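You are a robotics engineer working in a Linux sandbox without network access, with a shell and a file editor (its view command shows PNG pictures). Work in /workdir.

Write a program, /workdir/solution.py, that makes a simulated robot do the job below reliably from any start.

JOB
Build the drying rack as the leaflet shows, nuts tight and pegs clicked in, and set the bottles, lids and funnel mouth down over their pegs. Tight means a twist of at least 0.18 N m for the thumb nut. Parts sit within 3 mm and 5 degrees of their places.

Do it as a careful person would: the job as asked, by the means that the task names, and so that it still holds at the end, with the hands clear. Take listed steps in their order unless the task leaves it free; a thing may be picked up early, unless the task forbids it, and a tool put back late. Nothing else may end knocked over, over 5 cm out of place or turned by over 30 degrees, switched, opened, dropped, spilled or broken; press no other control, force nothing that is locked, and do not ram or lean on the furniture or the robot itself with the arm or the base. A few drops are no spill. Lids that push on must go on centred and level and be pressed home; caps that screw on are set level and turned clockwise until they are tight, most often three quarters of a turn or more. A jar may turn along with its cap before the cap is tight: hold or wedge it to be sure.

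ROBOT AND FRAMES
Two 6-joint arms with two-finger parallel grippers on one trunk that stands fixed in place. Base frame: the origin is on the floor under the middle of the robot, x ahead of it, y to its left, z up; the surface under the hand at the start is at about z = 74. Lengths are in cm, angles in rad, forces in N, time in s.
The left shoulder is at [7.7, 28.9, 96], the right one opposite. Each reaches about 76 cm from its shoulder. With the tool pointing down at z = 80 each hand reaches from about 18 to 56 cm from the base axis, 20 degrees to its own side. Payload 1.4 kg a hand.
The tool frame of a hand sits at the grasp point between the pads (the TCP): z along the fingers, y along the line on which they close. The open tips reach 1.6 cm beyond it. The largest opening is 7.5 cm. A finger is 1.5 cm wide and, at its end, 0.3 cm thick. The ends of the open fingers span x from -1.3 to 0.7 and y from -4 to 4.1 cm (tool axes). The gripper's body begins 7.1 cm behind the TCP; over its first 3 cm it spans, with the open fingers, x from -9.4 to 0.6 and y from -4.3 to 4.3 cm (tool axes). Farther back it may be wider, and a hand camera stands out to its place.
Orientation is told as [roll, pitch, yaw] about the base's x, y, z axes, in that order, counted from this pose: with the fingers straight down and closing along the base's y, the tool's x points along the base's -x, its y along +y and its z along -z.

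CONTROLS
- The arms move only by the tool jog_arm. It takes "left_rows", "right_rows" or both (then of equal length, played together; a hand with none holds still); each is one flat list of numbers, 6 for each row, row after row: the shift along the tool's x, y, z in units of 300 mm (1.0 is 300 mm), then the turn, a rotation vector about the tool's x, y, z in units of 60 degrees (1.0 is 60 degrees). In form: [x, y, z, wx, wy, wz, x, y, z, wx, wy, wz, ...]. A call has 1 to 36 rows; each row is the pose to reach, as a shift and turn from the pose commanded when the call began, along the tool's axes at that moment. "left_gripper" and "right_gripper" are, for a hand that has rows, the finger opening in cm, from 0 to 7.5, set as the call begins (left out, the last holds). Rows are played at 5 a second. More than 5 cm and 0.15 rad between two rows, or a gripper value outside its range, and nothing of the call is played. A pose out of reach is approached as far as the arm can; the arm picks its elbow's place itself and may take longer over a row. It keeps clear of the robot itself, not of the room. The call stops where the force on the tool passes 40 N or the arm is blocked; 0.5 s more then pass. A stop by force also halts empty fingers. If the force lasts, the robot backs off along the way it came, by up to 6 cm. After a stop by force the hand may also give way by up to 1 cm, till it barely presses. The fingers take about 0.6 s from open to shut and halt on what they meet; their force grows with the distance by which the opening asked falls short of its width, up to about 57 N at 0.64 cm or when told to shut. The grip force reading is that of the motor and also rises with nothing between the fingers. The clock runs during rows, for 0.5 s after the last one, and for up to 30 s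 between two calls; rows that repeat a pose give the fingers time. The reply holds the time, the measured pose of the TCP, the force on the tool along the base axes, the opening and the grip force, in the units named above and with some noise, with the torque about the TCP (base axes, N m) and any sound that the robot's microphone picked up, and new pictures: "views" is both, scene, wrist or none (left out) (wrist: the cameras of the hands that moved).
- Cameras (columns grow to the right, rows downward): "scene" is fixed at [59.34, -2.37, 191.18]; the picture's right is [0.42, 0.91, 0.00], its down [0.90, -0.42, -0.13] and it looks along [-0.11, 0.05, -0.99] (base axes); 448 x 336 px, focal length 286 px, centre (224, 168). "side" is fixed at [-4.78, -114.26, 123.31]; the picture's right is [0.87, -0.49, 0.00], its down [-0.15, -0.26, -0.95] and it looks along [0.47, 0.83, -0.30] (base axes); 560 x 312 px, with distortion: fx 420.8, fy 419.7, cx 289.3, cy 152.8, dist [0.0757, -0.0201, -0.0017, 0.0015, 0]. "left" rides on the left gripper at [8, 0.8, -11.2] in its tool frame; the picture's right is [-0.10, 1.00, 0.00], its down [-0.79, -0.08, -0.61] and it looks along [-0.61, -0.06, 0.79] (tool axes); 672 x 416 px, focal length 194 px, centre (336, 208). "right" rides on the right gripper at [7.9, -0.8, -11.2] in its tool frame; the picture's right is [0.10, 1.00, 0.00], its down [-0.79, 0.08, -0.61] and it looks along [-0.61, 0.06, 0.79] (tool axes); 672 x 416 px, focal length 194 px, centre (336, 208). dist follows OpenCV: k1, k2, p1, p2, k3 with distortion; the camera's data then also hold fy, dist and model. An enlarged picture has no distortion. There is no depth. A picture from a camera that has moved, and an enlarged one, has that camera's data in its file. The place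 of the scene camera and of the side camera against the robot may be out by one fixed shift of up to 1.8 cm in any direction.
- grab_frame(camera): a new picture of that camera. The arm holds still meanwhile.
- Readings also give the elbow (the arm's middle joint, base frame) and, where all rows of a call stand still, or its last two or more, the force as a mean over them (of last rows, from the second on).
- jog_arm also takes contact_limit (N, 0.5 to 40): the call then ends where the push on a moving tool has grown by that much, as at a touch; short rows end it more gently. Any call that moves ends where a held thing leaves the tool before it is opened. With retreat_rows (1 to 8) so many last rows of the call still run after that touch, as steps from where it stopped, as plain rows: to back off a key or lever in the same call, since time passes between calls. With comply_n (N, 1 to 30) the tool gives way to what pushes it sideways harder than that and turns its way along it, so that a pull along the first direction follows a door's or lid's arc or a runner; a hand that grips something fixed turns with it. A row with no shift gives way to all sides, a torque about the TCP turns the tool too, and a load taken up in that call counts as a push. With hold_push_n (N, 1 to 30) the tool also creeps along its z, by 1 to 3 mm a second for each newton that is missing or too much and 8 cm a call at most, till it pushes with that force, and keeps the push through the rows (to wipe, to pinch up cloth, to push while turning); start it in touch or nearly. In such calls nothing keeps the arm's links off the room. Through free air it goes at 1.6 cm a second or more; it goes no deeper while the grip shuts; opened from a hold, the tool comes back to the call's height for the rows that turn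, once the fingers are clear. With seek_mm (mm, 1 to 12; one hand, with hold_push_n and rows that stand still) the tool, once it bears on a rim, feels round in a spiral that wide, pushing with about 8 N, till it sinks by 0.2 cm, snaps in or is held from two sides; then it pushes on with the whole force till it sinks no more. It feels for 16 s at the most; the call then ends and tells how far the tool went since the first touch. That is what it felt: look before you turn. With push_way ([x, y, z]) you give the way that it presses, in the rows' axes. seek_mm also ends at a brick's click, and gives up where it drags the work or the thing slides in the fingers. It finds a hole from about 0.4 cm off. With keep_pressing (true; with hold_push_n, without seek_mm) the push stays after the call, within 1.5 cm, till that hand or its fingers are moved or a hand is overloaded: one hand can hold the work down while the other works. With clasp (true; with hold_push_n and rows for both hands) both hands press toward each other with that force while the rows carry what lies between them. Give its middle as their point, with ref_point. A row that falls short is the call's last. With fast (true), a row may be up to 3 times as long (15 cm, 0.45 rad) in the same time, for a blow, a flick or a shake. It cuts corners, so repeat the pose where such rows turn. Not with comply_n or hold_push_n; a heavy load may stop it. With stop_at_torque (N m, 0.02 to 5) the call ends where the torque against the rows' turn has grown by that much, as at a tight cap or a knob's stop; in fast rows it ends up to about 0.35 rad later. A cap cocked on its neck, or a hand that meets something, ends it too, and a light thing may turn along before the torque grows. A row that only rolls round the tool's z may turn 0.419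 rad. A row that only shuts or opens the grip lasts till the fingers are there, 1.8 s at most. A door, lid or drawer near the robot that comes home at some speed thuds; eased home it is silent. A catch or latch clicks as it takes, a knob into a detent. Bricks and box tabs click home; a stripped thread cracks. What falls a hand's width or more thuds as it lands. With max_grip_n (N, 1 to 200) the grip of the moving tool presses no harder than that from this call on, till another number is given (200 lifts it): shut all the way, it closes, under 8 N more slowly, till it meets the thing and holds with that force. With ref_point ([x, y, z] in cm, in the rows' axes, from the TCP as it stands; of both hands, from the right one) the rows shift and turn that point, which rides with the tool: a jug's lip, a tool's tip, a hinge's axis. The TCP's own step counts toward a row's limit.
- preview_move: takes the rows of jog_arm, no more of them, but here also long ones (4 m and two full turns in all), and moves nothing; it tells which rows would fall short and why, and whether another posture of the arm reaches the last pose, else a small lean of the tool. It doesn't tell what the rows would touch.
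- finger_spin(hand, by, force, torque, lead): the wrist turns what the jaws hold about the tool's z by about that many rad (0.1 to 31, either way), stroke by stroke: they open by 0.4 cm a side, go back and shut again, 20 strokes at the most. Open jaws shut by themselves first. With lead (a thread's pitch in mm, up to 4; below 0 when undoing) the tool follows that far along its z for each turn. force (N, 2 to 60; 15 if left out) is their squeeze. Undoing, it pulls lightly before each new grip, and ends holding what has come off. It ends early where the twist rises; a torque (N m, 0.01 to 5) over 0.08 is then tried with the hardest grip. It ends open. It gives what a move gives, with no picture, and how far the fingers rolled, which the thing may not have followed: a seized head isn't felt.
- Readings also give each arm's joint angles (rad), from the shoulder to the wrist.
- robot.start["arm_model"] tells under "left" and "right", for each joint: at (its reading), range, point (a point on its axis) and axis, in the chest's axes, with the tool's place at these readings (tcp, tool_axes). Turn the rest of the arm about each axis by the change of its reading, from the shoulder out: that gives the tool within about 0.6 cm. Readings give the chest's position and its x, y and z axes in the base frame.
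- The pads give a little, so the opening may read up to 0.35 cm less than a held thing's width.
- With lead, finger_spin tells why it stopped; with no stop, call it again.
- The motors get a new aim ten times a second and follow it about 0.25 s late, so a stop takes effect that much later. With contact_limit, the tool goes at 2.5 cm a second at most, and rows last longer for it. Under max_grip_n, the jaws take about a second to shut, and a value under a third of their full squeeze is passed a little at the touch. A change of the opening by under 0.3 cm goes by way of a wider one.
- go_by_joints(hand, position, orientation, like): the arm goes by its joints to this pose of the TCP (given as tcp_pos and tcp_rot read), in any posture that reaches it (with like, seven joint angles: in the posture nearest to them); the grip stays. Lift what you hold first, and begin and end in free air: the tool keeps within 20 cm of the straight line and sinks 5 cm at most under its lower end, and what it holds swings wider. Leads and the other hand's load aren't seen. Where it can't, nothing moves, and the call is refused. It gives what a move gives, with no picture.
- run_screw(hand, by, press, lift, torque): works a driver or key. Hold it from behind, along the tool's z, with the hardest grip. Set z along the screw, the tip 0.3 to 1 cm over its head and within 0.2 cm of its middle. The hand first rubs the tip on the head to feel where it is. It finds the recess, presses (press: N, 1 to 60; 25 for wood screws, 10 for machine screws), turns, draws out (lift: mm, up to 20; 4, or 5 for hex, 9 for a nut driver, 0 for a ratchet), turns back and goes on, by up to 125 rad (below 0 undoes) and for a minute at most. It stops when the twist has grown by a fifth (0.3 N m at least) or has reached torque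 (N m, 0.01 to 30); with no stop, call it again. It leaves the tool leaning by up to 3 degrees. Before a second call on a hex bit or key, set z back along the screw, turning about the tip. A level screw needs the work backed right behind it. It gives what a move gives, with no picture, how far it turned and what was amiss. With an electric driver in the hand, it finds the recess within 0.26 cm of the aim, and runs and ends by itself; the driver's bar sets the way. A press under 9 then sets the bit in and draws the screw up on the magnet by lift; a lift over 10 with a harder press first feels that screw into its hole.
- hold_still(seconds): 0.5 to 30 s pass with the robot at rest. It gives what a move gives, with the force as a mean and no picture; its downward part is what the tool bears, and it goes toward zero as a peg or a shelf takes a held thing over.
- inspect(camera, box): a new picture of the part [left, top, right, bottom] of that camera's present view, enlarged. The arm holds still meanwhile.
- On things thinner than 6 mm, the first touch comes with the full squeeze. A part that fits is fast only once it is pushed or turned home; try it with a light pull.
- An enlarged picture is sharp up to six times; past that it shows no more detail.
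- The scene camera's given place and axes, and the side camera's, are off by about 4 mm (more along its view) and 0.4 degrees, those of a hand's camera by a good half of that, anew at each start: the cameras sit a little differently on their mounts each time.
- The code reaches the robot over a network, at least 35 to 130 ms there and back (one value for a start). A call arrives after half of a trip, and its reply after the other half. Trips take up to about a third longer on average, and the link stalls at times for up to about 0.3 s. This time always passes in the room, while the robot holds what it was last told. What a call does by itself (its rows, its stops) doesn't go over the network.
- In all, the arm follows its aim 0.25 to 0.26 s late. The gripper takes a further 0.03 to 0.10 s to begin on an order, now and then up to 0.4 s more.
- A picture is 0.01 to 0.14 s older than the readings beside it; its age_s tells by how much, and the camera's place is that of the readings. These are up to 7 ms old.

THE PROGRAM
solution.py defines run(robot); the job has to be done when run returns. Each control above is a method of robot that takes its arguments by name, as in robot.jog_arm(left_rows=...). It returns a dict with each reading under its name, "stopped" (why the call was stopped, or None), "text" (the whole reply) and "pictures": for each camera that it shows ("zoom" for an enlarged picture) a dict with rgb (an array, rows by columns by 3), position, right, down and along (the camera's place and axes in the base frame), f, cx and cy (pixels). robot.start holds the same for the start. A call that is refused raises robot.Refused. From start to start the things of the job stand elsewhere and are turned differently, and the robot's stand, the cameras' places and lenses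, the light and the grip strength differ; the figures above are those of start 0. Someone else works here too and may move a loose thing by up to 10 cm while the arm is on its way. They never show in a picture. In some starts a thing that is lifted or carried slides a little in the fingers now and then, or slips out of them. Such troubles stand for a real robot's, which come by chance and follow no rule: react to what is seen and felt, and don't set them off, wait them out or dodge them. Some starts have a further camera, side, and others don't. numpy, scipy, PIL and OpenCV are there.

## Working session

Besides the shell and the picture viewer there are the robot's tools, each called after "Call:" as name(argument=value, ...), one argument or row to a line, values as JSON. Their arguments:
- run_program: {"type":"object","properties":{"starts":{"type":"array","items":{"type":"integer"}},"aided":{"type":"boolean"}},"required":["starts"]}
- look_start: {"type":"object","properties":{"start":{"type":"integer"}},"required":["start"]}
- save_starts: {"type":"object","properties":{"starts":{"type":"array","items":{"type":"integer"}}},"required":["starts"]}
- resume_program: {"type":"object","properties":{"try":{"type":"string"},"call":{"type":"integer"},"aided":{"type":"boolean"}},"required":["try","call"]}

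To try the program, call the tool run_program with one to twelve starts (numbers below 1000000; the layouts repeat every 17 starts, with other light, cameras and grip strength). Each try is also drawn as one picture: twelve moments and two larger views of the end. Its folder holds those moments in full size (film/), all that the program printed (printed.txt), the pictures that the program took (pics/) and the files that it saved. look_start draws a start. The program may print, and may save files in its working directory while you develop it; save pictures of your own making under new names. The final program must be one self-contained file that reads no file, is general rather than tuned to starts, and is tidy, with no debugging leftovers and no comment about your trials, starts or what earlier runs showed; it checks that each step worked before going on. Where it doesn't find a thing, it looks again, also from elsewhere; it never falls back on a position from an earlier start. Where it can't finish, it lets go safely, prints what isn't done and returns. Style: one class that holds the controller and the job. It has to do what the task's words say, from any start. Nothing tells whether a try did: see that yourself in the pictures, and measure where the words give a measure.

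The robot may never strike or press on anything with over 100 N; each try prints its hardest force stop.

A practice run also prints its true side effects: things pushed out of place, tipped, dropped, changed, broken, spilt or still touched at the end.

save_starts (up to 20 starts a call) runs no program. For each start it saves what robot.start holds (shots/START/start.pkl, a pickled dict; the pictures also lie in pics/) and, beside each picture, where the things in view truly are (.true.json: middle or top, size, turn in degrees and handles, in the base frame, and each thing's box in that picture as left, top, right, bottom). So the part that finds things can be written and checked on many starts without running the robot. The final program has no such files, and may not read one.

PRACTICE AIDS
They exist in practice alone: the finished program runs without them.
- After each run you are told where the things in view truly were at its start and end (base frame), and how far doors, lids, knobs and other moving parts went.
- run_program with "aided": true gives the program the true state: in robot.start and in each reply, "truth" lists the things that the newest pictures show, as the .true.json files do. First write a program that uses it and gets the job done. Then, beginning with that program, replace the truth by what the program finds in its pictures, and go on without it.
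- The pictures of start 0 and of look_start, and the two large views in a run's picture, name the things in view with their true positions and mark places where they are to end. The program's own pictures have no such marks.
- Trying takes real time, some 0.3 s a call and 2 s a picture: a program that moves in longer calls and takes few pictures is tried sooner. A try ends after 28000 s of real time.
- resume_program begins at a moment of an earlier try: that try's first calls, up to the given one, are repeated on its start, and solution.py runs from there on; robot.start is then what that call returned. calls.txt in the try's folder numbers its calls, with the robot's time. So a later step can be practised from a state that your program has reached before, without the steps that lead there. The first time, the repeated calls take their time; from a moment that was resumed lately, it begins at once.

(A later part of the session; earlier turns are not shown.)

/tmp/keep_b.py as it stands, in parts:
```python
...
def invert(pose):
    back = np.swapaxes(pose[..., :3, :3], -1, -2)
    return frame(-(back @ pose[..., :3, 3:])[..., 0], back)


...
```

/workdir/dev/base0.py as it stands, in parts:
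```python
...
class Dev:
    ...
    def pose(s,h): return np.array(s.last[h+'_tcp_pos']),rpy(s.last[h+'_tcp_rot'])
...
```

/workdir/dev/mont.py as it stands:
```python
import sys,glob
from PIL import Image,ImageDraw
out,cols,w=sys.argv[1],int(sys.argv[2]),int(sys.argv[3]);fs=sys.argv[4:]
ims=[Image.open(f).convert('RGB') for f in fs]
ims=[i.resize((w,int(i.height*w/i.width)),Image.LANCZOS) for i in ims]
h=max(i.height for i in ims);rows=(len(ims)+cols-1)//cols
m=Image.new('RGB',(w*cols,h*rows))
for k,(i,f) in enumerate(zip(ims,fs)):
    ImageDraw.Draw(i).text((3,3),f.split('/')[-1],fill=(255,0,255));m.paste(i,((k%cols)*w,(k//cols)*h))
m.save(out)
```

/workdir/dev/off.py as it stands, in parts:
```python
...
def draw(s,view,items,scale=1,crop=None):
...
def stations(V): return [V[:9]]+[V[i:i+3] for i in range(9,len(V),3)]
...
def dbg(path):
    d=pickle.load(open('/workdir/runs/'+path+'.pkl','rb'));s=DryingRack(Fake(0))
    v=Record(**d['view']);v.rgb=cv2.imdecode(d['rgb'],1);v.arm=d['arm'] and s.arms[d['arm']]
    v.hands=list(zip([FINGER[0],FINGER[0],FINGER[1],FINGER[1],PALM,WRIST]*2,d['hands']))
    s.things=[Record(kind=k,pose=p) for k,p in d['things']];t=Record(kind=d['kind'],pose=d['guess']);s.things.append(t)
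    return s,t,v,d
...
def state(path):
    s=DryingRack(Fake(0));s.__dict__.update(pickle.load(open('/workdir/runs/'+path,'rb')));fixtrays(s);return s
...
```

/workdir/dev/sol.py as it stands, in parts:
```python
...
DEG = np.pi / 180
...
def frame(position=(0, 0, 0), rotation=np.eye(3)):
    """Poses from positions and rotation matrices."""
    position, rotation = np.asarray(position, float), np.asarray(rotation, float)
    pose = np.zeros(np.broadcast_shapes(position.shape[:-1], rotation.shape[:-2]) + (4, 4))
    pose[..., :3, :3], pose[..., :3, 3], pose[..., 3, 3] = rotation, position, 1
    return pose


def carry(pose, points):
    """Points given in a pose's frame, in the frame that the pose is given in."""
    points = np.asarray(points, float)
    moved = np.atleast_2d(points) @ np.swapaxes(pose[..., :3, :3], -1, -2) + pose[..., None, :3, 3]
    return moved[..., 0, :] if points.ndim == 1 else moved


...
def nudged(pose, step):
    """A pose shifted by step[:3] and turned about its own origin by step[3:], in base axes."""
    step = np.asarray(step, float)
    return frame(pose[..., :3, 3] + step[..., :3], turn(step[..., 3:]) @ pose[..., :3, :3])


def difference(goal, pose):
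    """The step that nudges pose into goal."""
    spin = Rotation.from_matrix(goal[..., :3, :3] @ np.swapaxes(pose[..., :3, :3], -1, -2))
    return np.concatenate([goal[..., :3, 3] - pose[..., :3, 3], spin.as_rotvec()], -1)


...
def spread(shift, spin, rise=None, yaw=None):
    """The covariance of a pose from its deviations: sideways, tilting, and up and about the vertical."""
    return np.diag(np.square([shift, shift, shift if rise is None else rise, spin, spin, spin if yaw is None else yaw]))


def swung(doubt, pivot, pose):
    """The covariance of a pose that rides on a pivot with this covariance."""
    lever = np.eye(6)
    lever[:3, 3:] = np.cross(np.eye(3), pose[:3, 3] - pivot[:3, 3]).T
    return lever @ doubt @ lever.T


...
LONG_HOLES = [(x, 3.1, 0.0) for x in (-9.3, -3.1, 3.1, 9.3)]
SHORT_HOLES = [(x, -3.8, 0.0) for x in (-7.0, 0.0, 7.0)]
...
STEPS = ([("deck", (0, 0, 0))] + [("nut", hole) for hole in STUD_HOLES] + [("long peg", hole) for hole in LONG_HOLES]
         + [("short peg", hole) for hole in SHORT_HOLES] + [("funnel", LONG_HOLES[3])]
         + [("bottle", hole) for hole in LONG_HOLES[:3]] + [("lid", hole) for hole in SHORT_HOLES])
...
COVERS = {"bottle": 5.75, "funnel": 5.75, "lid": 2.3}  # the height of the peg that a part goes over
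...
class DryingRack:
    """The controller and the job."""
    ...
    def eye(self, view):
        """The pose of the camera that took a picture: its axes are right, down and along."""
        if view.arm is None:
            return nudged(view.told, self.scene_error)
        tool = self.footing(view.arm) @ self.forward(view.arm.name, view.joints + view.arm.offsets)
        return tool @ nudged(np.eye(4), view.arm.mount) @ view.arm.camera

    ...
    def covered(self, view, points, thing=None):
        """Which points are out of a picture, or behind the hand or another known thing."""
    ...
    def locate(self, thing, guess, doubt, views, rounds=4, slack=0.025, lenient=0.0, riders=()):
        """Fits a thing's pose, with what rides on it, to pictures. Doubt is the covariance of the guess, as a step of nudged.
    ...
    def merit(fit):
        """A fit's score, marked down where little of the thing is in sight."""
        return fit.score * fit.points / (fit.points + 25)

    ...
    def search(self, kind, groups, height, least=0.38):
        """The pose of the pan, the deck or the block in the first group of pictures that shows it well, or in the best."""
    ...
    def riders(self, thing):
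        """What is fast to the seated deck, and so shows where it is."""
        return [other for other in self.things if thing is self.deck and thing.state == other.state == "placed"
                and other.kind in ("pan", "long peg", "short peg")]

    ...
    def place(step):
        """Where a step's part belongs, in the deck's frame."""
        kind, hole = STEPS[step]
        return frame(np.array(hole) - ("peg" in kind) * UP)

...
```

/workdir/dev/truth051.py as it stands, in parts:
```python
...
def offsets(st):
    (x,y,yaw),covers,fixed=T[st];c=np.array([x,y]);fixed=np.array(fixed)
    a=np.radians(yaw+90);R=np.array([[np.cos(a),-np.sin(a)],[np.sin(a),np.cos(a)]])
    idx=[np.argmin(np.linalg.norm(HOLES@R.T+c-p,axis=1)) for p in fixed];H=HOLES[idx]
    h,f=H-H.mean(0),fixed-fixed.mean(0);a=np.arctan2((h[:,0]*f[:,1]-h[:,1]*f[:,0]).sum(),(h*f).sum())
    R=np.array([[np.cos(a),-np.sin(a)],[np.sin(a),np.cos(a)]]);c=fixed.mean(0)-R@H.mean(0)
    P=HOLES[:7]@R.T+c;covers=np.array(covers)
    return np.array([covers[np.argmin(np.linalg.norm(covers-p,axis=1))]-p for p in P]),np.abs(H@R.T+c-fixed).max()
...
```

```bash
cd /workdir && cat > dev/x30.py <<'E'
from off import *
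import glob,re
run=sys.argv[1]
for st in sys.argv[2:]:
    R=f'{run}_start{st}';step=None;V=[]
    for l in open(f'/workdir/runs/{R}/out.txt'):
        m=re.search(r'STEP (\d+)',l)
        if m: step=int(m[1])
        m=re.search(r'\((\d+)\) rack deck score ([\d.]+)',l)
        if m and step>=4 and step<=13 and float(m[2])>.45: V.append((step,int(m[1])))
    views=[]
    for step,n in V:
        s,t,v,d=dbg(f'{R}/dbg/{n:03d}');v.eye=invert(d['pose'])@v.eye;views.append((step,v))
    s.things=[];out=[]
    for k in range(3,10):
        kind=STEPS[k][0];th=Record(kind=kind,pose=DryingRack.place(k))
        until={3:11,4:12,5:13,6:10}.get(k,10)
        vs=[v for stp,v in views if stp>k and stp<=until]
        vs=[v for v in vs if (~s.covered(v,carry(th.pose,np.array([[0,0,1.5],[0,0,3.]])),th)).all()]
        if not vs: out.append('-');continue
        f=s.locate(th,th.pose,spread(.12,.05,.1),vs,6,.02,.5);df=difference(f.pose,th.pose)
        out.append(f'{k}:{np.degrees(np.linalg.norm(df[3:5])):.1f}d ({np.degrees(df[3]):.1f},{np.degrees(df[4]):.1f}) {df[:3]} n{len(vs)} s{f.score:.1f}')
    print(st,'\n   '.join(out[:4]),flush=True)
E
cd dev && time ./py x30.py 051 61 71 63 69
```

```text
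61 3:0.4d (0.4,0.1) [-0.01  0.02 -0.01] n8 s0.4
   4:0.4d (0.1,0.4) [-0.02 -0.   -0.  ] n9 s0.5
   5:2.1d (-1.6,1.4) [-0.04 -0.01 -0.  ] n13 s0.4
   6:0.4d (-0.4,0.1) [-0.01 -0.02 -0.01] n8 s0.2
71 3:0.3d (0.1,0.3) [-0.01  0.   -0.  ] n14 s0.3
   4:0.0d (-0.0,-0.0) [-0.   -0.   -0.01] n16 s0.4
   5:0.2d (0.2,0.1) [-0.01  0.   -0.  ] n20 s0.3
   6:0.6d (-0.5,-0.3) [ 0.01 -0.01  0.  ] n5 s0.3
63 3:1.7d (-1.1,-1.2) [ 0.02 -0.02  0.02] n6 s0.5
   4:0.2d (0.1,0.2) [-0.01  0.01 -0.01] n8 s0.4
   5:1.8d (1.4,1.2) [-0.05  0.05 -0.01] n5 s0.4
   6:0.2d (-0.2,0.1) [-0.01 -0.01 -0.01] n5 s0.3
69 3:0.2d (-0.1,0.2) [-0.   -0.01 -0.01] n11 s0.3
   4:0.1d (-0.0,-0.1) [ 0.   -0.01 -0.01] n12 s0.4
   5:0.2d (-0.1,0.1) [-0.   -0.01 -0.01] n12 s0.5
   6:0.1d (-0.1,0.0) [-0.   -0.01 -0.  ] n7 s0.2
real	0m8.660s
user	0m8.092s
sys	0m0.225s
```

```bash
cd /workdir && awk '/STEP 12/{f=1} /STEP 14/{f=0} f' runs/051_start71/out.txt | grep -E "STEP|rack|miss|set down|sits|gauge" | cut -c1-130
```

```text
[1415s #782] STEP 12 bottle
[1434s #792] (122) gauge bottle score 0.74 64 moved [ 0.06 0. -0.04 0.03 2.28 -0.14]
[1443s #796] (123) rack deck score 0.59 311 moved [ 0.07 0.01 0.06 -0.21 0.24 0.1 ]
[1443s #796] (124) gauge bottle score 0.82 64 moved [-0.05 -0.04 0.02 -0.26 0.39 0.02]
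[1443s #796] miss 6.95 [ 0.18 -0. 0.05 -0.1 -0.36 -0.21]
[1447s #799] (125) rack deck score 0.65 268 moved [-0.07 -0.03 0.04 0.03 -0.26 -0.11]
[1447s #799] (126) gauge bottle score 0.89 64 moved [-0.03 -0.02 0. -0.15 0.23 -0.02]
[1447s #799] miss 1.2 [ 0.01 -0.05 0.03 0.09 -0.85 -0.21]
[1449s #800] set down [ 0. 0.01 0.15 -0.05 0.33 0.03]
[1455s #806] (127) rack deck score 0.66 230 moved [ 0.05 0.03 0.12 -0.39 -0.35 0.02]
[1455s #806] sits bottle [ 0.1 0.02 -0.26] [0.75 0.89]
[1473s #817] (131) gauge bottle score 0.43 64 moved [ 0.18 -0.09 0.19 -0.42 -1.01 -0.01]
[1480s #821] (132) rack deck score 0.56 737 moved [-0.05 -0.04 -0.2 0.6 0.65 -0.05]
[1480s #821] (133) gauge bottle score 0.51 54 moved [-0.01 -0.03 -0.05 0.64 0.07 0.08]
[1480s #821] miss 6.95 [ 0.17 -0.03 -0.11 0.05 0.38 -0.17]
[1484s #824] (134) rack deck score 0.53 505 moved [-0.07 0.01 -0.07 0.07 0.11 -0.09]
[1484s #824] (135) gauge bottle score 0.45 48 moved [0. 0.03 0.02 0.2 0.18 0.04]
[1484s #824] miss 1.2 [ 0.15 -0.12 -0.03 -0.12 -0.06 -0.29]
[1488s #827] set down [0. 0.03 0.05 0. 0.06 0.15]
[1495s #833] (136) rack deck score 0.53 578 moved [ 0.02 0.01 0.03 -0.03 -0.12 0.19]
[1495s #833] sits bottle [ 0.1 -0.04 0.05] [-1.12 0.15]
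[1495s #833] STEP 13 bottle
[1527s #851] (141) gauge bottle score 0.65 78 moved [ 0.03 0.26 -0.08 0.15 -0.03 1.35]
[1537s #856] (142) rack deck score 0.68 173 moved [-0.08 0.1 -0.14 0.16 -0.15 -0.05]
[1537s #856] (143) gauge bottle score 0.61 76 moved [-0.03 -0.01 -0. 0.23 1.71 0.01]
[1537s #856] miss 6.95 [ 0.01 0.05 -0.1 -0.18 -2.19 0.08]
[1541s #859] (144) rack deck score 0.49 146 moved [-0.01 0.04 0.1 0.02 0.37 -0. ]
[1541s #859] (145) gauge bottle score 0.59 76 moved [-0.05 0.01 0. 0.07 0.72 0.08]
[1541s #859] miss 1.2 [ 0.1 0.08 -0.04 -0.02 -0.65 0.03]
[1543s #860] set down [-0.04 -0.04 0.16 -0.07 0.08 0.08]
[1549s #866] (146) rack deck score 0.51 81 moved [ 0.06 -0.3 0.11 -0.29 0.58 -0.49]
[1549s #866] sits bottle [-0.08 0.29 -0.07] [-0.66 -0.24]
[1574s #877] (150) gauge bottle score 0.43 71 moved [ 0.02 0.11 0.23 1.02 -0.46 -0.05]
[1583s #881] (151) rack deck score 0.6 593 moved [-0.17 0.23 0.07 0.19 -1.06 0.63]
[1583s #881] (152) gauge bottle score 0.45 72 moved [ 0.03 0.04 0.01 0.63 -0.44 0.02]
[1583s #881] miss 6.95 [-0.1 0.29 0.12 -0.41 -0.78 0.78]
[1587s #884] (153) rack deck score 0.56 530 moved [-0. -0.11 -0.1 -0.24 0.36 -0.05]
[1587s #884] (154) gauge bottle score 0.43 72 moved [-0.03 0.01 0. 0.32 0.21 0.05]
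[1587s #884] miss 1.2 [-0.19 0.02 -0.21 -0.41 0.28 0.06]
[1591s #886] set down [-0.03 0.02 0.14 -0.05 -0.06 0.13]
[1599s #892] (155) rack deck score 0.67 374 moved [-0.01 0.03 0.14 0.04 -0.08 0.07]
[1599s #892] sits bottle [-0.23 -0. -0.04] [ 0.11 -0.12]
[1618s #903] (159) gauge bottle score 0.49 71 moved [ 0.08 0.09 0.16 0.96 -0.84 -0.03]
[1627s #907] (160) rack deck score 0.54 505 moved [-0.05 -0.07 -0.07 -0.07 0.25 -0.06]
[1627s #907] (161) gauge bottle score 0.49 72 moved [ 0.02 -0. 0.01 0.37 -0.51 -0.07]
[1627s #907] miss 6.95 [-0.07 -0.04 -0.06 -0.31 0.79 0.05]
[1631s #910] (162) rack deck score 0.62 378 moved [ 0.01 0.06 -0.05 0.05 -0.07 0.01]
[1631s #910] (163) gauge bottle score 0.45 72 moved [-0.01 -0.01 0. -0.3 0.17 0.02]
[1631s #910] miss 1.2 [ 0.18 0.27 0.24 0.46 -0.83 0.2 ]
[1635s #913] set down [-0.02 -0.01 0.03 0.09 0.13 0.22]
[1645s #919] (164) rack deck score 0.67 289 moved [ 0.02 0.02 0.09 -0.02 -0.24 0.07]
[1645s #919] sits bottle [-0.19 0.1 -0.02] [ 0.09 -0.16]
[1664s #930] (168) gauge bottle score 0.43 71 moved [ 0.26 0.22 0.14 1.87 -1.14 0.16]
[1673s #934] (169) rack deck score 0.58 497 moved [ 0.07 -0.07 0.02 0.07 0.09 -0.11]
[1673s #934] (170) gauge bottle score 0.48 71 moved [ 0.04 0.02 0. 0.1 -0.25 -0.01]
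[1673s #934] miss 6.95 [-0.02 -0.2 -0.08 -0.26 0.61 0.02]
[1677s #937] (171) rack deck score 0.59 367 moved [-0.09 0.03 -0.13 -0.11 0.27 0.05]
[1677s #937] (172) gauge bottle score 0.42 71 moved [-0.01 -0.02 -0. -0.4 0.23 0.04]
[1677s #937] miss 1.2 [ 0.06 0.18 0.16 0.52 -0.46 0.4 ]
[1681s #940] set down [ 0. -0.04 0.05 -0.04 0.12 -0. ]
[1687s #946] (173) rack deck score 0.66 287 moved [ 0.04 0.06 0.12 0.12 -0.42 0.05]
[1687s #946] sits bottle [-0.15 -0.06 -0. ] [ 0.47 -0.12]
```

```bash
cd /workdir && python3 dev/mont.py /tmp/m.png 3 560 runs/051_start71/dbg/{132,136,142,151,169,173}.jpg
```

```text
(no output)
```

View /tmp/m.png

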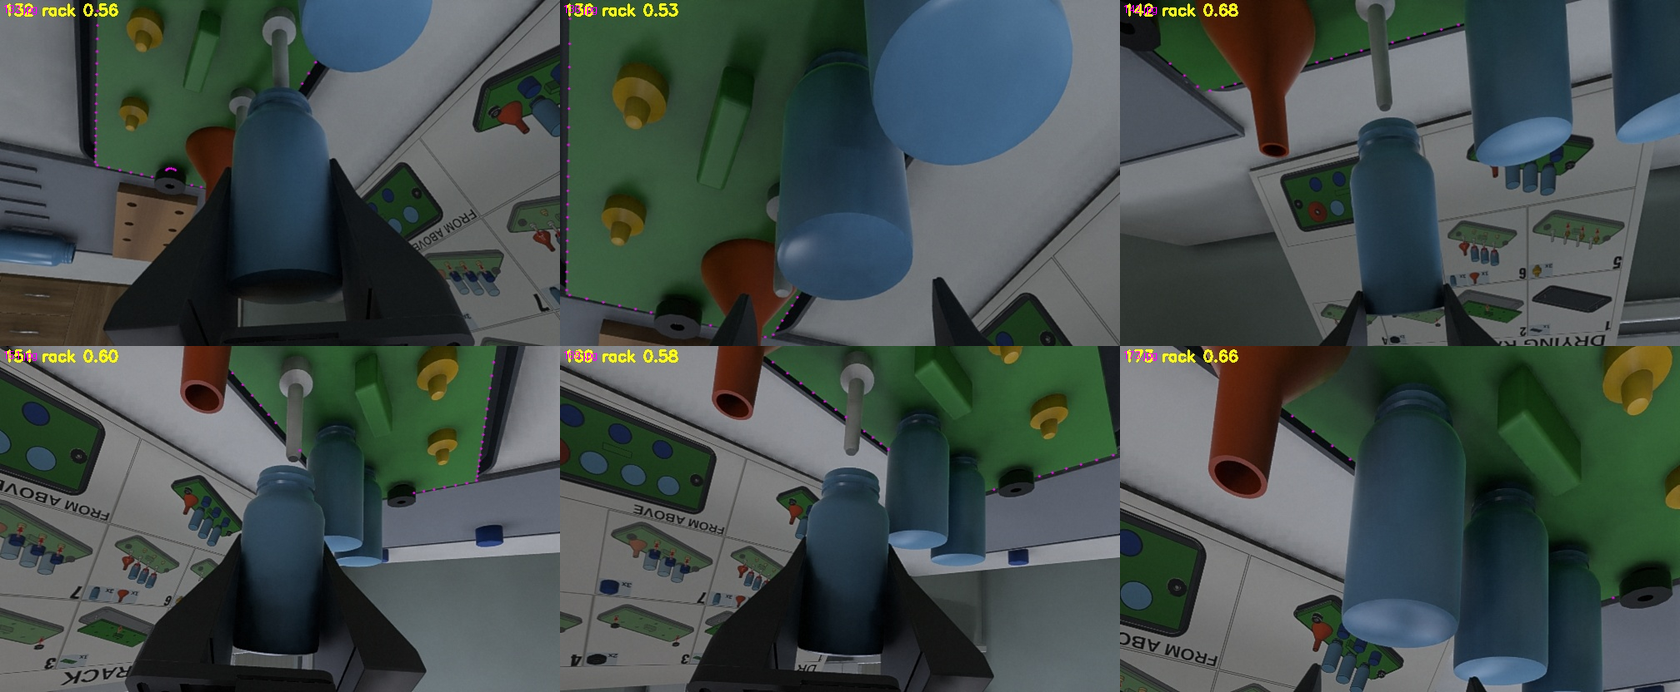

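```bash
cd /workdir && cat > dev/x31.py <<'E'
from off import *
R=sys.argv[1];k=int(sys.argv[2]);ims=[]
for n in sys.argv[3:]:
    s,t,v,d=dbg(f'{R}/dbg/{int(n):03d}');v.eye=invert(d['pose'])@v.eye;s.things=[]
    th=Record(kind='long peg',pose=DryingRack.place(k));out=[]
    for tilt in (0,4):
        g=nudged(th.pose,np.r_[0,0,.1*(tilt>0),tilt*DEG,tilt*DEG,0])
        f=s.locate(th,g,spread(.12,.04,.1),[v],6,.015,.6);df=difference(f.pose,th.pose)
        out.append(f'({np.degrees(df[3]):.1f},{np.degrees(df[4]):.1f}) {df[:3]} s{f.score:.2f}')
    print(n,v.eye[:3,3],*out)
    ims.append(draw(s,v,[(th,th.pose)],3,400))
cv2.imwrite('/tmp/m.png',np.hstack(ims)[...,::-1])
E
cd dev && ./py x31.py 051_start71 5 142 151 169 123; grep -E "STEP|rack" ../runs/051_start61/out.txt | awk '/STEP 12/{f=1} /STEP 14/{f=0} f' | cut -c1-60
```

```text
142 [  0.28 -12.23  15.8 ] (0.6,-0.1) [-0.    0.    0.01] s0.65 (1.0,-0.1) [-0.01 -0.06  0.07] s0.64
151 [14.89 -4.02 14.2 ] (2.5,3.3) [0.01 0.01 0.05] s0.63 (2.8,3.8) [0.02 0.01 0.08] s0.64
169 [12.17 -7.21 14.59] (4.7,4.6) [-0.08  0.05  0.07] s0.58 (5.1,4.9) [-0.06  0.03  0.11] s0.59
123 [-2.36  3.53 27.74] (0.0,0.0) [0. 0. 0.] s0.00 (4.0,4.0) [0.  0.  0.1] s0.00
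[1612s #924] STEP 12 bottle
[1646s #940] (132) rack deck score 0.63 404 moved [-0.32 0.0
[1649s #943] (134) rack deck score 0.57 421 moved [ 0.19 0. 
[1657s #950] (136) rack deck score 0.53 287 moved [-0.03 -0.
[1657s #950] STEP 13 bottle
[1689s #966] (141) rack deck score 0.68 412 moved [ 0.2 0.06
[1693s #969] (143) rack deck score 0.67 435 moved [-0.14 -0.
[1704s #979] (145) rack deck score 0.65 386 moved [ 0.29 0.0
[1733s #994] (150) rack deck score 0.54 633 moved [-0.42 -0.
[1736s #997] (152) rack deck score 0.59 506 moved [-0.08 -0.
[1745s #1005] (154) rack deck score 0.66 378 moved [ 0.06 0.Traceback (most recent call last):
  File "/workdir/dev/x31.py", line 12, in <module>
    cv2.imwrite('/tmp/m.png',np.hstack(ims)[...,::-1])
                             ~~~~~~~~~^^^^^
    return _nx.concatenate(arrs, 1, dtype=dtype, casting=casting)
           ~~~~~~~~~~~~~~~^^^^^^^^^^^^^^^^^^^^^^^^^^^^^^^^^^^^^^^
ValueError: all the input array dimensions except for the concatenation axis must match exactly, but along dimension 0, the array at index 0 has size 400 and the array at index 3 has size 1248
```

View /tmp/m.png

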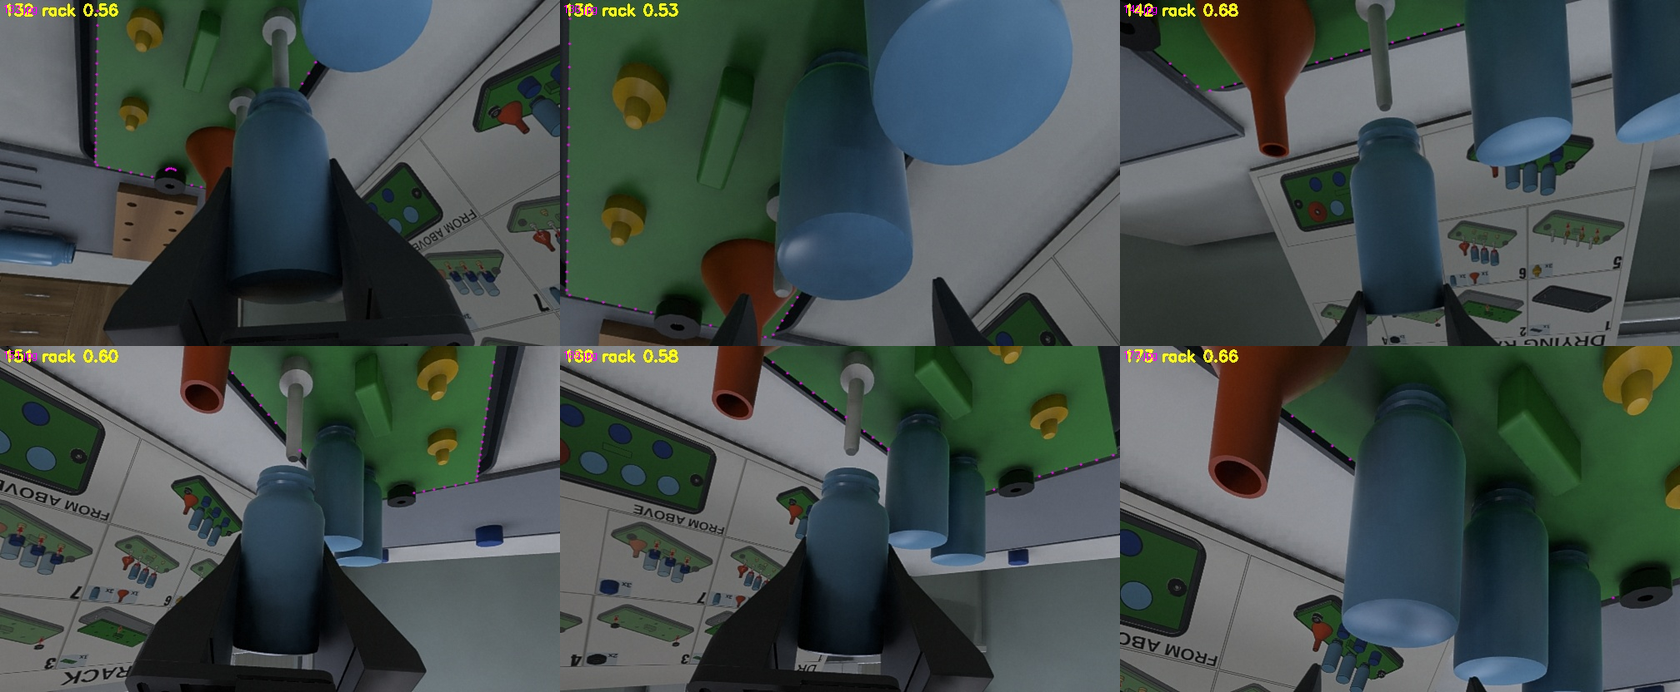

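```bash
cd /workdir && awk '/STEP 13/{f=1} /STEP 14/{f=0} f' runs/051_start71/out.txt | grep -E "travel|move |gauge bottle|shut|at grasp" | cut -c1-150 | sed -n 8,40p; echo; awk '/STEP 13/{f=1} /STEP 14/{f=0} f' runs/051_start61/out.txt | grep -E "travel|move |gauge bottle|shut|at grasp" | cut -c1-150 | sed -n 8,22p; cat src/60_plan.py
```

```text
[1527s #851] (141) gauge bottle score 0.65 78 moved [ 0.03 0.26 -0.08 0.15 -0.03 1.35]
[1527s #851] move bottle left 0.2 final [ 43.71 -26.5 79.73] [[ 0.83 0. -0.56] [-1.48 0. 8.91]]
[1527s #851] travel left 3 2.0
[1537s #856] (143) gauge bottle score 0.61 76 moved [-0.03 -0.01 -0. 0.23 1.71 0.01]
[1541s #859] (145) gauge bottle score 0.59 76 moved [-0.05 0.01 0. 0.07 0.72 0.08]
[1549s #866] move bottle right 0.3 final [56.07 9.11 76.68] [[ 0.71 0. -0.71] [-0.32 0. 4.83]]
[1549s #866] travel left 1 2.0
[1556s #867] travel right 1 2.0
[1568s #873] at grasp [ 0.04 -0.06 0.06]
[1571s #874] shut 4.03 4.2
[1572s #875] shut 4.0 4.2
[1574s #877] (150) gauge bottle score 0.43 71 moved [ 0.02 0.11 0.23 1.02 -0.46 -0.05]
[1574s #877] move bottle right 0.2 final [55.97 9.09 80.21] [[ 0.69 0. -0.72] [-0.3 0.04 4.56]]
[1574s #877] travel right 3 2.0
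[1583s #881] (152) gauge bottle score 0.45 72 moved [ 0.03 0.04 0.01 0.63 -0.44 0.02]
[1587s #884] (154) gauge bottle score 0.43 72 moved [-0.03 0.01 0. 0.32 0.21 0.05]
[1599s #892] move bottle right 0.3 final [55.83 8.81 76.87] [[ 0.71 0. -0.71] [-0.32 0. 4.83]]
[1599s #892] travel right 2 2.0
[1611s #899] at grasp [ 0. -0.03 -0.13]
[1614s #900] shut 4.15 4.2
[1615s #901] shut 4.09 4.2
[1618s #903] (159) gauge bottle score 0.49 71 moved [ 0.08 0.09 0.16 0.96 -0.84 -0.03]
[1618s #903] move bottle right 0.1 final [55.92 8.69 80.21] [[ 0.69 -0. -0.72] [-0.31 0.03 4.81]]
[1618s #903] travel right 3 2.0
[1627s #907] (161) gauge bottle score 0.49 72 moved [ 0.02 -0. 0.01 0.37 -0.51 -0.07]
[1631s #910] (163) gauge bottle score 0.45 72 moved [-0.01 -0.01 0. -0.3 0.17 0.02]
[1645s #919] move bottle right 0.3 final [55.74 8.97 76.86] [[ 0.71 0. -0.71] [-0.32 0. 4.83]]
[1645s #919] travel right 2 2.0
[1658s #926] at grasp [-0.03 0.04 0.01]
[1660s #927] shut 4.06 4.2
[1661s #928] shut 4.0 4.2
[1664s #930] (168) gauge bottle score 0.43 71 moved [ 0.26 0.22 0.14 1.87 -1.14 0.16]
[1664s #930] move bottle right 0.1 final [55.81 8.88 80.2 ] [[ 0.68 -0.01 -0.74] [-0.48 0.05 4.7 ]]

[1680s #962] move bottle right 1.9 final [ 44.22 -32.75 80.48] [[-0.7 -0.01 -0.71] [ 0.52 0.02 5.24]]
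[1680s #962] travel right 9 2.0
[1689s #966] (142) gauge bottle score 0.65 76 moved [-0. -0.05 -0.03 -0.55 0.06 0.18]
[1693s #969] (144) gauge bottle score 0.82 76 moved [-0.03 0.63 -0.08 4.16 0.24 -0.23]
[1704s #979] move bottle right 0.3 final [55.66 3.84 76.78] [[ 0.61 0. -0.79] [-0.32 0. 4.88]]
[1704s #979] travel right 2 2.0
[1718s #986] at grasp [ 0.06 0.03 -0.06]
[1720s #987] shut 4.17 4.2
[1722s #988] shut 4.09 4.2
[1724s #990] (149) gauge bottle score 0.44 66 moved [ 0.02 0.12 -0.04 -0.23 0.47 -0.12]
[1724s #990] move bottle right 0.1 final [55.25 3.4 80.03] [[ 0.61 -0. -0.79] [-0.53 -0.02 4.98]]
[1724s #990] travel right 3 2.0
[1733s #994] (151) gauge bottle score 0.52 60 moved [ 0.01 -0. 0.01 -0.27 0.26 -0.06]
[1736s #997] (153) gauge bottle score 0.44 62 moved [-0.02 -0.01 -0. -0.01 -0.05 -0.09]
    # ------------------------------------------------------------------ planning

    def relief(self, thing=None, *places):
        """The height on the grid of all but a thing and the pegs that it covers, widened by several margins."""
        heights, left_out = np.full(GRID.shape[:2], TABLE, np.float32), [thing]
        if thing is not None and thing.kind in COVERS:
            left_out += [peg for place in places for peg in self.things
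                         if "peg" in peg.kind and np.linalg.norm(peg.pose[:2, 3] - place[:2, 3]) < 1.5]
        for piece, pose in self.obstacles(*left_out):
            corners = (carry(pose, piece.corners)[:, :2] - GRID[0, 0]) / CELL
            (a, b), (c, d) = np.maximum(corners.min(0), 0).astype(int), np.maximum(corners.max(0) + 2, 1).astype(int)
            normals = piece.planes[:, :3] @ pose[:3, :3].T
            slants = np.where(np.abs(normals[:, 2]) < 1e-6, 1e-6, normals[:, 2])
            levels = (normals @ pose[:3, 3] - piece.planes[:, 3] + 0.02 - GRID[a:c, b:d] @ normals[:, :2].T) / slants
            top, bottom = np.where(slants > 0, levels, 999).min(-1), np.where(slants < 0, levels, 0).max(-1)
            heights[a:c, b:d] = np.maximum(heights[a:c, b:d], np.where(top > bottom, top - 0.02, 0))
        return {margin: cv2.dilate(heights, disc(margin)) for margin in (0, 0.25, 0.5, 1.0, 2.0)}

    @staticmethod
    def headroom(poses, points, relief, margins):
        """How far the points of each pose keep above the relief, for each margin."""
        spots = carry(poses, points)
        rows, columns = (np.clip((spots[..., k] - GRID[0, 0, k]) / CELL + 0.5, 0, GRID.shape[k] - 1).astype(int) for k in (0, 1))
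        return [(spots[..., 2] - relief[margin][rows, columns]).min(-1) for margin in margins]

    @staticmethod
    def both_fingers(points, gap):
        return np.vstack([(points + [0, gap / 2, 0]) * [1, side, 1] for side in (1, -1)])

    def grasps(self, kind):
        """The ways to pinch a part: the tool's pose in its frame, the width, the tilt and the drawbacks."""
        if kind not in self.grasp_sets:
            found, pieces = [], [(piece, np.eye(4)) for piece in SHAPES[kind].pieces]
            levels, _, backs = np.array(PROFILE[3::-1]).T
            pad = [(x, 0, z) for z in np.arange(1.6, -1, -0.3) for x in np.linspace(0.52, np.interp(z, levels, backs), 8)]
            finger = np.vstack([pad, TIP_POINTS, ROOT_POINTS])
            for (low, high, radius), spot, tilt in itertools.product(BANDS[kind], PAD_SPOTS, TILTS):
                rotation = turn([0, -tilt, 0]) @ FINGERS_DOWN
                for height in np.linspace(low + 0.35, high - 0.25, 2 + int((high - low) / 1.3)):
                    x, _, z = (np.linspace(low - height, high - height, 80)[:, None] * rotation[2] + spot).T
                    contact = (high - low) * ((x < 0.52) & (z < 1.6) & (z > -1) & (x > np.interp(z, levels, backs))).mean()
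                    tool = frame(height * UP - rotation @ spot, rotation)
                    tool = frame(TAB) @ tool if kind == "deck" else tool
                    fingers = carry(np.array([tool, raised(tool, -0.22)]), self.both_fingers(finger, 2 * radius + 0.2))
                    if (contact > 0.45 and self.clearance(fingers, pieces).min() > 0
                            and self.clearance(carry(tool, BODY_POINTS), pieces).min() > 0.8):
                        cost = 1.5 * max(0, 1.4 - contact) + 0.5 * spot[2] ** 2 + 0.12 * abs(height - BULGES[kind])
                        found.append((tool, 2 * radius, tilt, cost))
                        if kind == "deck":
                            found.append((level(*2 * TAB, np.pi) @ tool, 2 * radius, tilt, cost))
            length = SHAPES[kind].length
            if kind in ("nut", "short peg"):  # lying, these may also be pinched by the ends, and a little askew
                for spot, tilt, skew in itertools.product(PAD_SPOTS[1:3], (0, 20, 35, 41, 45, 48, 51), (-16, -8, 0, 8, 16)):
                    for flip in (0, 180):
                        way = Rotation.from_euler("xzy", [90, -tilt, skew + flip], degrees=True).as_matrix()
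                        found.append((frame(length / 2 * UP - way @ spot, way), length, 4.0, 1.5 + spot[2] + abs(skew) / 10))
            self.grasp_sets[kind] = [np.array(column) for column in zip(*found)]
        return self.grasp_sets[kind]

    def free_of_stand(self, arm, joints):
        """At which postures the hand keeps as far from the robot's stand as the robot demands."""
        stand = [(piece, np.eye(4)) for piece in SHAPES["stand"].pieces]
        return self.clearance(carry(self.forward(arm.name, joints), OUTPOSTS), stand).min(-1) > 1.0

    def strain(self, arm, tools, widths, relief, play, rise):
        """How awkward and how tight each pose is for the hand, open by play beyond these widths."""
        costs = np.full(len(tools), np.inf)
        picked = np.flatnonzero((np.abs(tools[:, 2, 1]) < 0.3) & (tools[:, 2, 2] < -0.2))
        picked = picked[self.inverse(arm.name, tools[picked])[1] > -0.12] if len(picked) else picked
        if not len(picked):
            return costs
        joints, room = self.joints_for(arm, tools[picked])
        lifted, lifted_room = self.joints_for(arm, raised(tools[picked], rise))
        room = np.minimum(room, lifted_room + 0.02) * self.free_of_stand(arm, joints) * self.free_of_stand(arm, lifted)
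        costs[picked] = np.where(room > 0.015, 4 * np.maximum(0.25 - room, 0) + 50 * np.maximum(0.06 - room, 0)
                                 + 0.15 * joints[:, 5] ** 2 + 0.4 * joints[:, 4] ** 2 + 1.5 * np.abs(tools[picked, 2, 1])
                                 + 0.4 * (1 + tools[picked, 2, 2]), np.inf)
        for width in np.unique(widths):
            picked = np.flatnonzero(np.isfinite(costs) & (widths == width))
            near, far = self.headroom(tools[picked], BODY_POINTS, relief, (1.0, 2.0))
            sight, = self.headroom(tools[picked], SIGHT_LINE, relief, (0.5,))
            tightness = 3 * np.maximum(0.7 - near, 0) + 0.6 * (far < 1.2) + 0.8 * np.maximum(-sight, 0)
            costs[picked] += np.where(near > 0.15, tightness, np.inf)
            picked = picked[np.isfinite(costs[picked])]
            tips = np.vstack([self.both_fingers(TIP_POINTS, width + extra) for extra in (0, play)])
            least, near, far = self.headroom(tools[picked], tips, relief, (0.25, 0.5, 1.0))
            roots, = self.headroom(tools[picked], self.both_fingers(ROOT_POINTS, width + play), relief, (0.5,))
            tightness = 3 * np.maximum(0.45 - least, 0) + 10 * np.maximum(0.2 - least, 0) + 0.7 * (near < 0) + 0.4 * (far < 0)
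            costs[picked] += np.where((least > 0) & (roots > 0.2), tightness, np.inf)
        return costs

    def stances(self, arm, kind, pose, grasps, widths, relief, play, count=24):
        """The strain of each grasp on a part at a pose, for each spin about its axis, and these poses of the part."""
        if kind == "deck":
            poses = pose[None]
        else:
            poses = along(pose[:3, 3], pose[:3, 2])
            outward = np.arctan2(pose[1, 3] - 30 * SIDE[arm.name], pose[0, 3] - 6) * np.sign(pose[2, 2]) * (abs(pose[2, 2]) > 0.9)
            poses = poses @ frame(rotation=turn((outward + np.arange(count)[:, None] * 2 * np.pi / count) * UP))
        tools = (poses @ grasps[:, None]).reshape(-1, 4, 4)
        costs = self.strain(arm, tools, np.repeat(widths, len(poses)), relief, play, 7.5 if SHAPES[kind].length > 6 else 4.5)
        return costs.reshape(len(grasps), -1), poses

    def resting_places(self, kind, relief, lying):
        """Flat, roomy places where a part may be put down on its way, upright or lying."""
        form, floor, offsets = SHAPES[kind], relief[0], GRID - self.pan.pose[:2, 3]
        foot = disc(1.2 + (max(form.radius, form.length / 2) if lying else form.radius))
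        free = (cv2.dilate(floor, foot) - cv2.erode(floor, foot) < 0.05) & (floor < TABLE + 0.7)
        free &= (np.abs(offsets[..., 0] + 4) < 17) & (GRID[..., 0] > 21) & (np.abs(offsets[..., 1]) < 44)
        room = cv2.distanceTransform((floor < TABLE + 1).astype(np.uint8), cv2.DIST_L2, 3) * CELL
        room = free * (np.minimum(room, 8) - 0.01 * np.abs(offsets[..., 1]))
        poses = []
        for _ in range(10 if lying else 24):
            cell = np.unravel_index(room.argmax(), room.shape)
            if room[cell] > form.radius + 1.5:
                poses += lying_poses(kind, GRID[cell], floor[cell], 8) if lying else [level(*GRID[cell], floor[cell])]
                room[np.linalg.norm(GRID - GRID[cell], axis=-1) < (11 if lying else 6.5)] = 0
        return poses

    def plan(self, thing, goal, effort, holder=None):
        """The best next move of a part toward its goal: how to take it, and where to put it.

        With effort 1 it may be stood somewhere on its way, and with effort 2 also laid down, to be gripped anew.
        With no goal it is to go to any place well away from where it is.
        """
        kind, arms = thing.kind, list(self.arms.values())
        aside, goal = goal is None, thing.pose if goal is None else goal
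        relief = self.relief(thing, thing.pose, goal)
        grasps, widths, tilts, drawbacks = self.grasps(kind)
        if holder:
            grasps, widths = np.r_[grasps, invert(thing.grip)[None]], np.r_[widths, thing.width]
            tilts, drawbacks = np.r_[tilts, np.inf], np.r_[drawbacks, 0]

        def strains(pose, play, chosen=slice(None)):
            return np.array([self.stances(arm, kind, pose, grasps[chosen], widths[chosen], relief, play)[0].min(1)
                             for arm in arms])

        if holder:
            starts = np.where(np.outer([arm is holder for arm in arms], tilts == np.inf), 0, np.inf)[None]
        else:
            starts = np.array([strains(thing.pose, WIDE), strains(thing.pose, NARROW) + 1])
        for failed in self.shunned:
            starts[:, list(SIDE).index(failed.arm.name)] += 0.8 * (np.abs(tilts - failed.tilt) < 10 * DEG)
        starts, onward = starts + drawbacks, strains(goal, NARROW) + (np.inf if aside else 0)
        stops, places = np.zeros(onward.shape, int), [goal]
        if effort and np.isfinite(starts).any() and kind != "deck":
            rankings = [drawbacks, *starts.min(0), *(onward + drawbacks)]
            for lying in range(effort):
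                poses = self.resting_places(kind, relief, lying)
                places += [pose for pose in poses if not aside or np.linalg.norm((pose - goal)[:2, 3]) > 14]
                if lying and poses:  # only shallow grasps suit a part that lies on the table
                    suited = np.min([strains(pose, WIDE) for pose in poses[:8]], (0, 1))
                    rankings += [ranking + suited for ranking in rankings]
            chosen = np.unique([np.where(tilts == tilt, ranking, np.inf).argmin()
                                for tilt in np.unique(tilts) for ranking in rankings])
            costs = np.array([onward[:, chosen]]
                             + [strains(pose, WIDE, chosen) + 0.8 * (pose[2, 2] < 0.9) for pose in places[1:]])
            for _ in range(3):
                rests = (costs + drawbacks[chosen] + onward[:, chosen]).min((1, 2)) + REGRIP
                totals = costs if aside else costs + np.r_[0, rests[1:]][:, None, None]
                onward[:, chosen], stops[:, chosen] = totals.min(0), totals.argmin(0)
        wide, hand, index = np.unravel_index((starts + onward).argmin(), starts.shape)
        move = Record(thing=thing, arm=arms[hand], cost=(starts + onward).min(), width=widths[index], play=(WIDE, NARROW)[wide],
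                      grasp=grasps[index], tilt=tilts[index], final=stops[hand, index] == 0)
        for name, pose, play in (("start", thing.pose, move.play), ("end", places[stops[hand, index]], NARROW)):
            costs, poses = self.stances(move.arm, kind, pose, grasps[[index]], widths[[index]], relief, play)
            setattr(move, name, poses[costs.argmin()])
        return move

    def choose(self, things, goal, holder=None):
        """The best move of any of these parts, thinking harder while none is good. Its cost is infinite if there is none."""
        for effort, good in enumerate((STRAINED / 2, STRAINED, np.inf)):
            move = min((self.plan(thing, goal, effort, holder) for thing in things), key=lambda move: move.cost)
            if move.cost < good:
                break
        return move

    def make_room(self, things, goal, cost):
        """A move that clears a neighbour away from one of these parts, or None if that would not lower this cost."""
        everything = self.things
        for thing in things:
            corners = carry(thing.pose, SHAPES[thing.kind].corners)
            others = [other for other in everything if other.state == "loose" and other.kind in COUNTS.keys() - {thing.kind}]
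            gaps = [self.clearance(corners, [(piece, other.pose) for piece in SHAPES[other.kind].pieces], 9).min()
                    for other in others]
            near = [others[index] for index in np.argsort(gaps) if gaps[index] < 7]
            self.things = [other for other in everything if all(other is not one for one in near)]
            helps = near and self.choose([thing], goal).cost + 2 < cost
            self.things = everything
            for move in (self.plan(other, None, 2) for other in near if helps):
                if move.cost < STRAINED:
                    return move
        return None
```

```bash
cd /workdir && cat > dev/x32.py <<'E'
from off import *
import glob,truth051,time
def load(R):
    f=sorted(glob.glob(f'/workdir/runs/{R}/stock*.pkl'),key=lambda p:int(p.split('stock')[-1][:-4]))[-1]
    s=state(R+'/state_'+f.split('/')[-1]);s.arms,s.scene_error,s.things,V=pickle.load(open(f,'rb'))
    s.pan=s.things[1];s.deck=next(t for t in s.things if t.kind=='deck')
    for v in V: v.rgb=cv2.imdecode(v.rgb,1)
    return s,V
E=[]
for st in truth051.T:
    s,V=load(f'051_start{st}');t0=time.time();good=[]
    for g in stations(V)[1:]:
        deck=s.deck
        doubt=swung(spread(.3,.012),g[0].eye,deck.pose)
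        fit=s.locate(deck,deck.pose,doubt,g,5,riders=s.riders(deck))
        if s.merit(fit)>.35 and fit.points>150:
            for v in g: v.eye=deck.pose@invert(fit.pose)@v.eye
            good+=g[1:]
    o=truth051.offsets(st)[0];out=[]
    for k,hole in enumerate(LONG_HOLES+SHORT_HOLES):
        goal=s.deck.pose@frame(hole)
        th=min((t for t in s.things if t.kind in COVERS),key=lambda t:np.linalg.norm((t.pose-goal)[:2,3]))
        f=s.locate(th,goal,spread(.2,.002,.02),good,5,.03,.4);out.append((f.pose-goal)[:2,3])
    out=np.array(out);E.append(out-o)
    print(st,len(good)//2,np.linalg.norm(out,axis=1),np.linalg.norm(o,axis=1),(out-o).ravel(),round(time.time()-t0,1),flush=True)
E=np.array(E);print(E.mean(0).T,E.std(0).T,sep='\n')
E
cd dev && ./py x32.py
```

```text
61 2 [0.22 0.14 0.13 0.06 0.11 0.07 0.1 ] [0.35 0.23 0.16 0.05 0.07 0.08 0.13] [-0.01 -0.13  0.04 -0.13 -0.04 -0.08 -0.06 -0.09  0.04  0.   -0.   -0.02 -0.01 -0.03] 4.8
62 7 [0.1  0.1  0.11 0.09 0.09 0.1  0.01] [0.1  0.21 0.03 0.05 0.13 0.13 0.06] [ 0.04  0.01  0.11 -0.03  0.07 -0.04  0.04  0.03  0.07  0.    0.05  0.01  0.05  0.01] 6.2
63 2 [0.06 0.06 0.15 0.08 0.14 0.15 0.18] [0.1  0.07 0.16 0.04 0.13 0.08 0.23] [-0.01 -0.05  0.01 -0.01  0.01 -0.   -0.    0.07  0.03 -0.02  0.05  0.07  0.04 -0.03] 4.0
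64 0 [0. 0. 0. 0. 0. 0. 0.] [0.06 0.14 0.08 0.05 0.05 0.05 0.13] [-0.05 -0.03  0.04 -0.13  0.04  0.07  0.04 -0.03  0.05 -0.03  0.04 -0.03  0.04 -0.13] 3.4
65 1 [0.07 0.   0.   0.   0.11 0.11 0.29] [0.21 0.04 0.2  0.08 0.14 0.03 0.12] [ 0.11 -0.16  0.03 -0.03  0.2  -0.03 -0.04  0.07  0.04 -0.    0.02  0.09  0.06  0.36] 3.4
66 6 [0.04 0.12 0.1  0.03 0.03 0.07 0.09] [0.18 0.18 0.18 0.04 0.13 0.04 0.13] [ 0.09 -0.11  0.08 -0.02  0.1  -0.03  0.02  0.    0.03 -0.1   0.09  0.    0.02 -0.05] 6.1
67 3 [0.11 0.29 0.24 0.16 0.09 0.06 0.2 ] [0.07 0.24 0.2  0.13 0.03 0.1  0.23] [-0.07  0.01 -0.04  0.1   0.01  0.09 -0.    0.12  0.08 -0.08  0.02  0.12  0.02  0.12] 5.2
68 7 [0.08 0.18 0.13 0.13 0.07 0.05 0.08] [0.09 0.15 0.14 0.1  0.08 0.08 0.08] [ 0.02 -0.01 -0.03  0.01  0.02 -0.03  0.04 -0.02  0.02 -0.04 -0.01 -0.08  0.01  0.01] 6.4
69 5 [0.08 0.01 0.21 0.07 0.07 0.08 0.05] [0.15 0.07 0.15 0.11 0.03 0.09 0.15] [ 0.04 -0.07  0.04 -0.04  0.08 -0.02  0.07 -0.02  0.03 -0.02  0.08 -0.05  0.1  -0.01] 5.7
70 3 [0.15 0.09 0.06 0.13 0.04 0.08 0.23] [0.1  0.03 0.11 0.15 0.09 0.06 0.18] [-0.04  0.05  0.04  0.04  0.02  0.08  0.01  0.08  0.04  0.09  0.06  0.1   0.04  0.08] 5.3
71 1 [0.   0.   0.   0.03 0.32 0.24 0.07] [0.09 0.08 0.14 0.06 0.09 0.17 0.06] [ 0.03 -0.08 -0.   -0.08  0.07  0.12 -0.04 -0.    0.06  0.27 -0.    0.14  0.07  0.07] 3.2
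72 3 [0.24 0.15 0.13 0.11 0.13 0.19 0.07] [0.23 0.23 0.04 0.11 0.11 0.11 0.09] [0.06 0.02 0.02 0.11 0.02 0.11 0.08 0.08 0.06 0.01 0.05 0.1  0.02 0.03] 4.1
[[ 0.02  0.03  0.05  0.01  0.05  0.04  0.04]
 [-0.05 -0.02  0.02  0.03  0.01  0.04  0.04]]
[[0.05 0.04 0.06 0.04 0.02 0.03 0.03]
 [0.06 0.07 0.07 0.06 0.09 0.07 0.12]]
```

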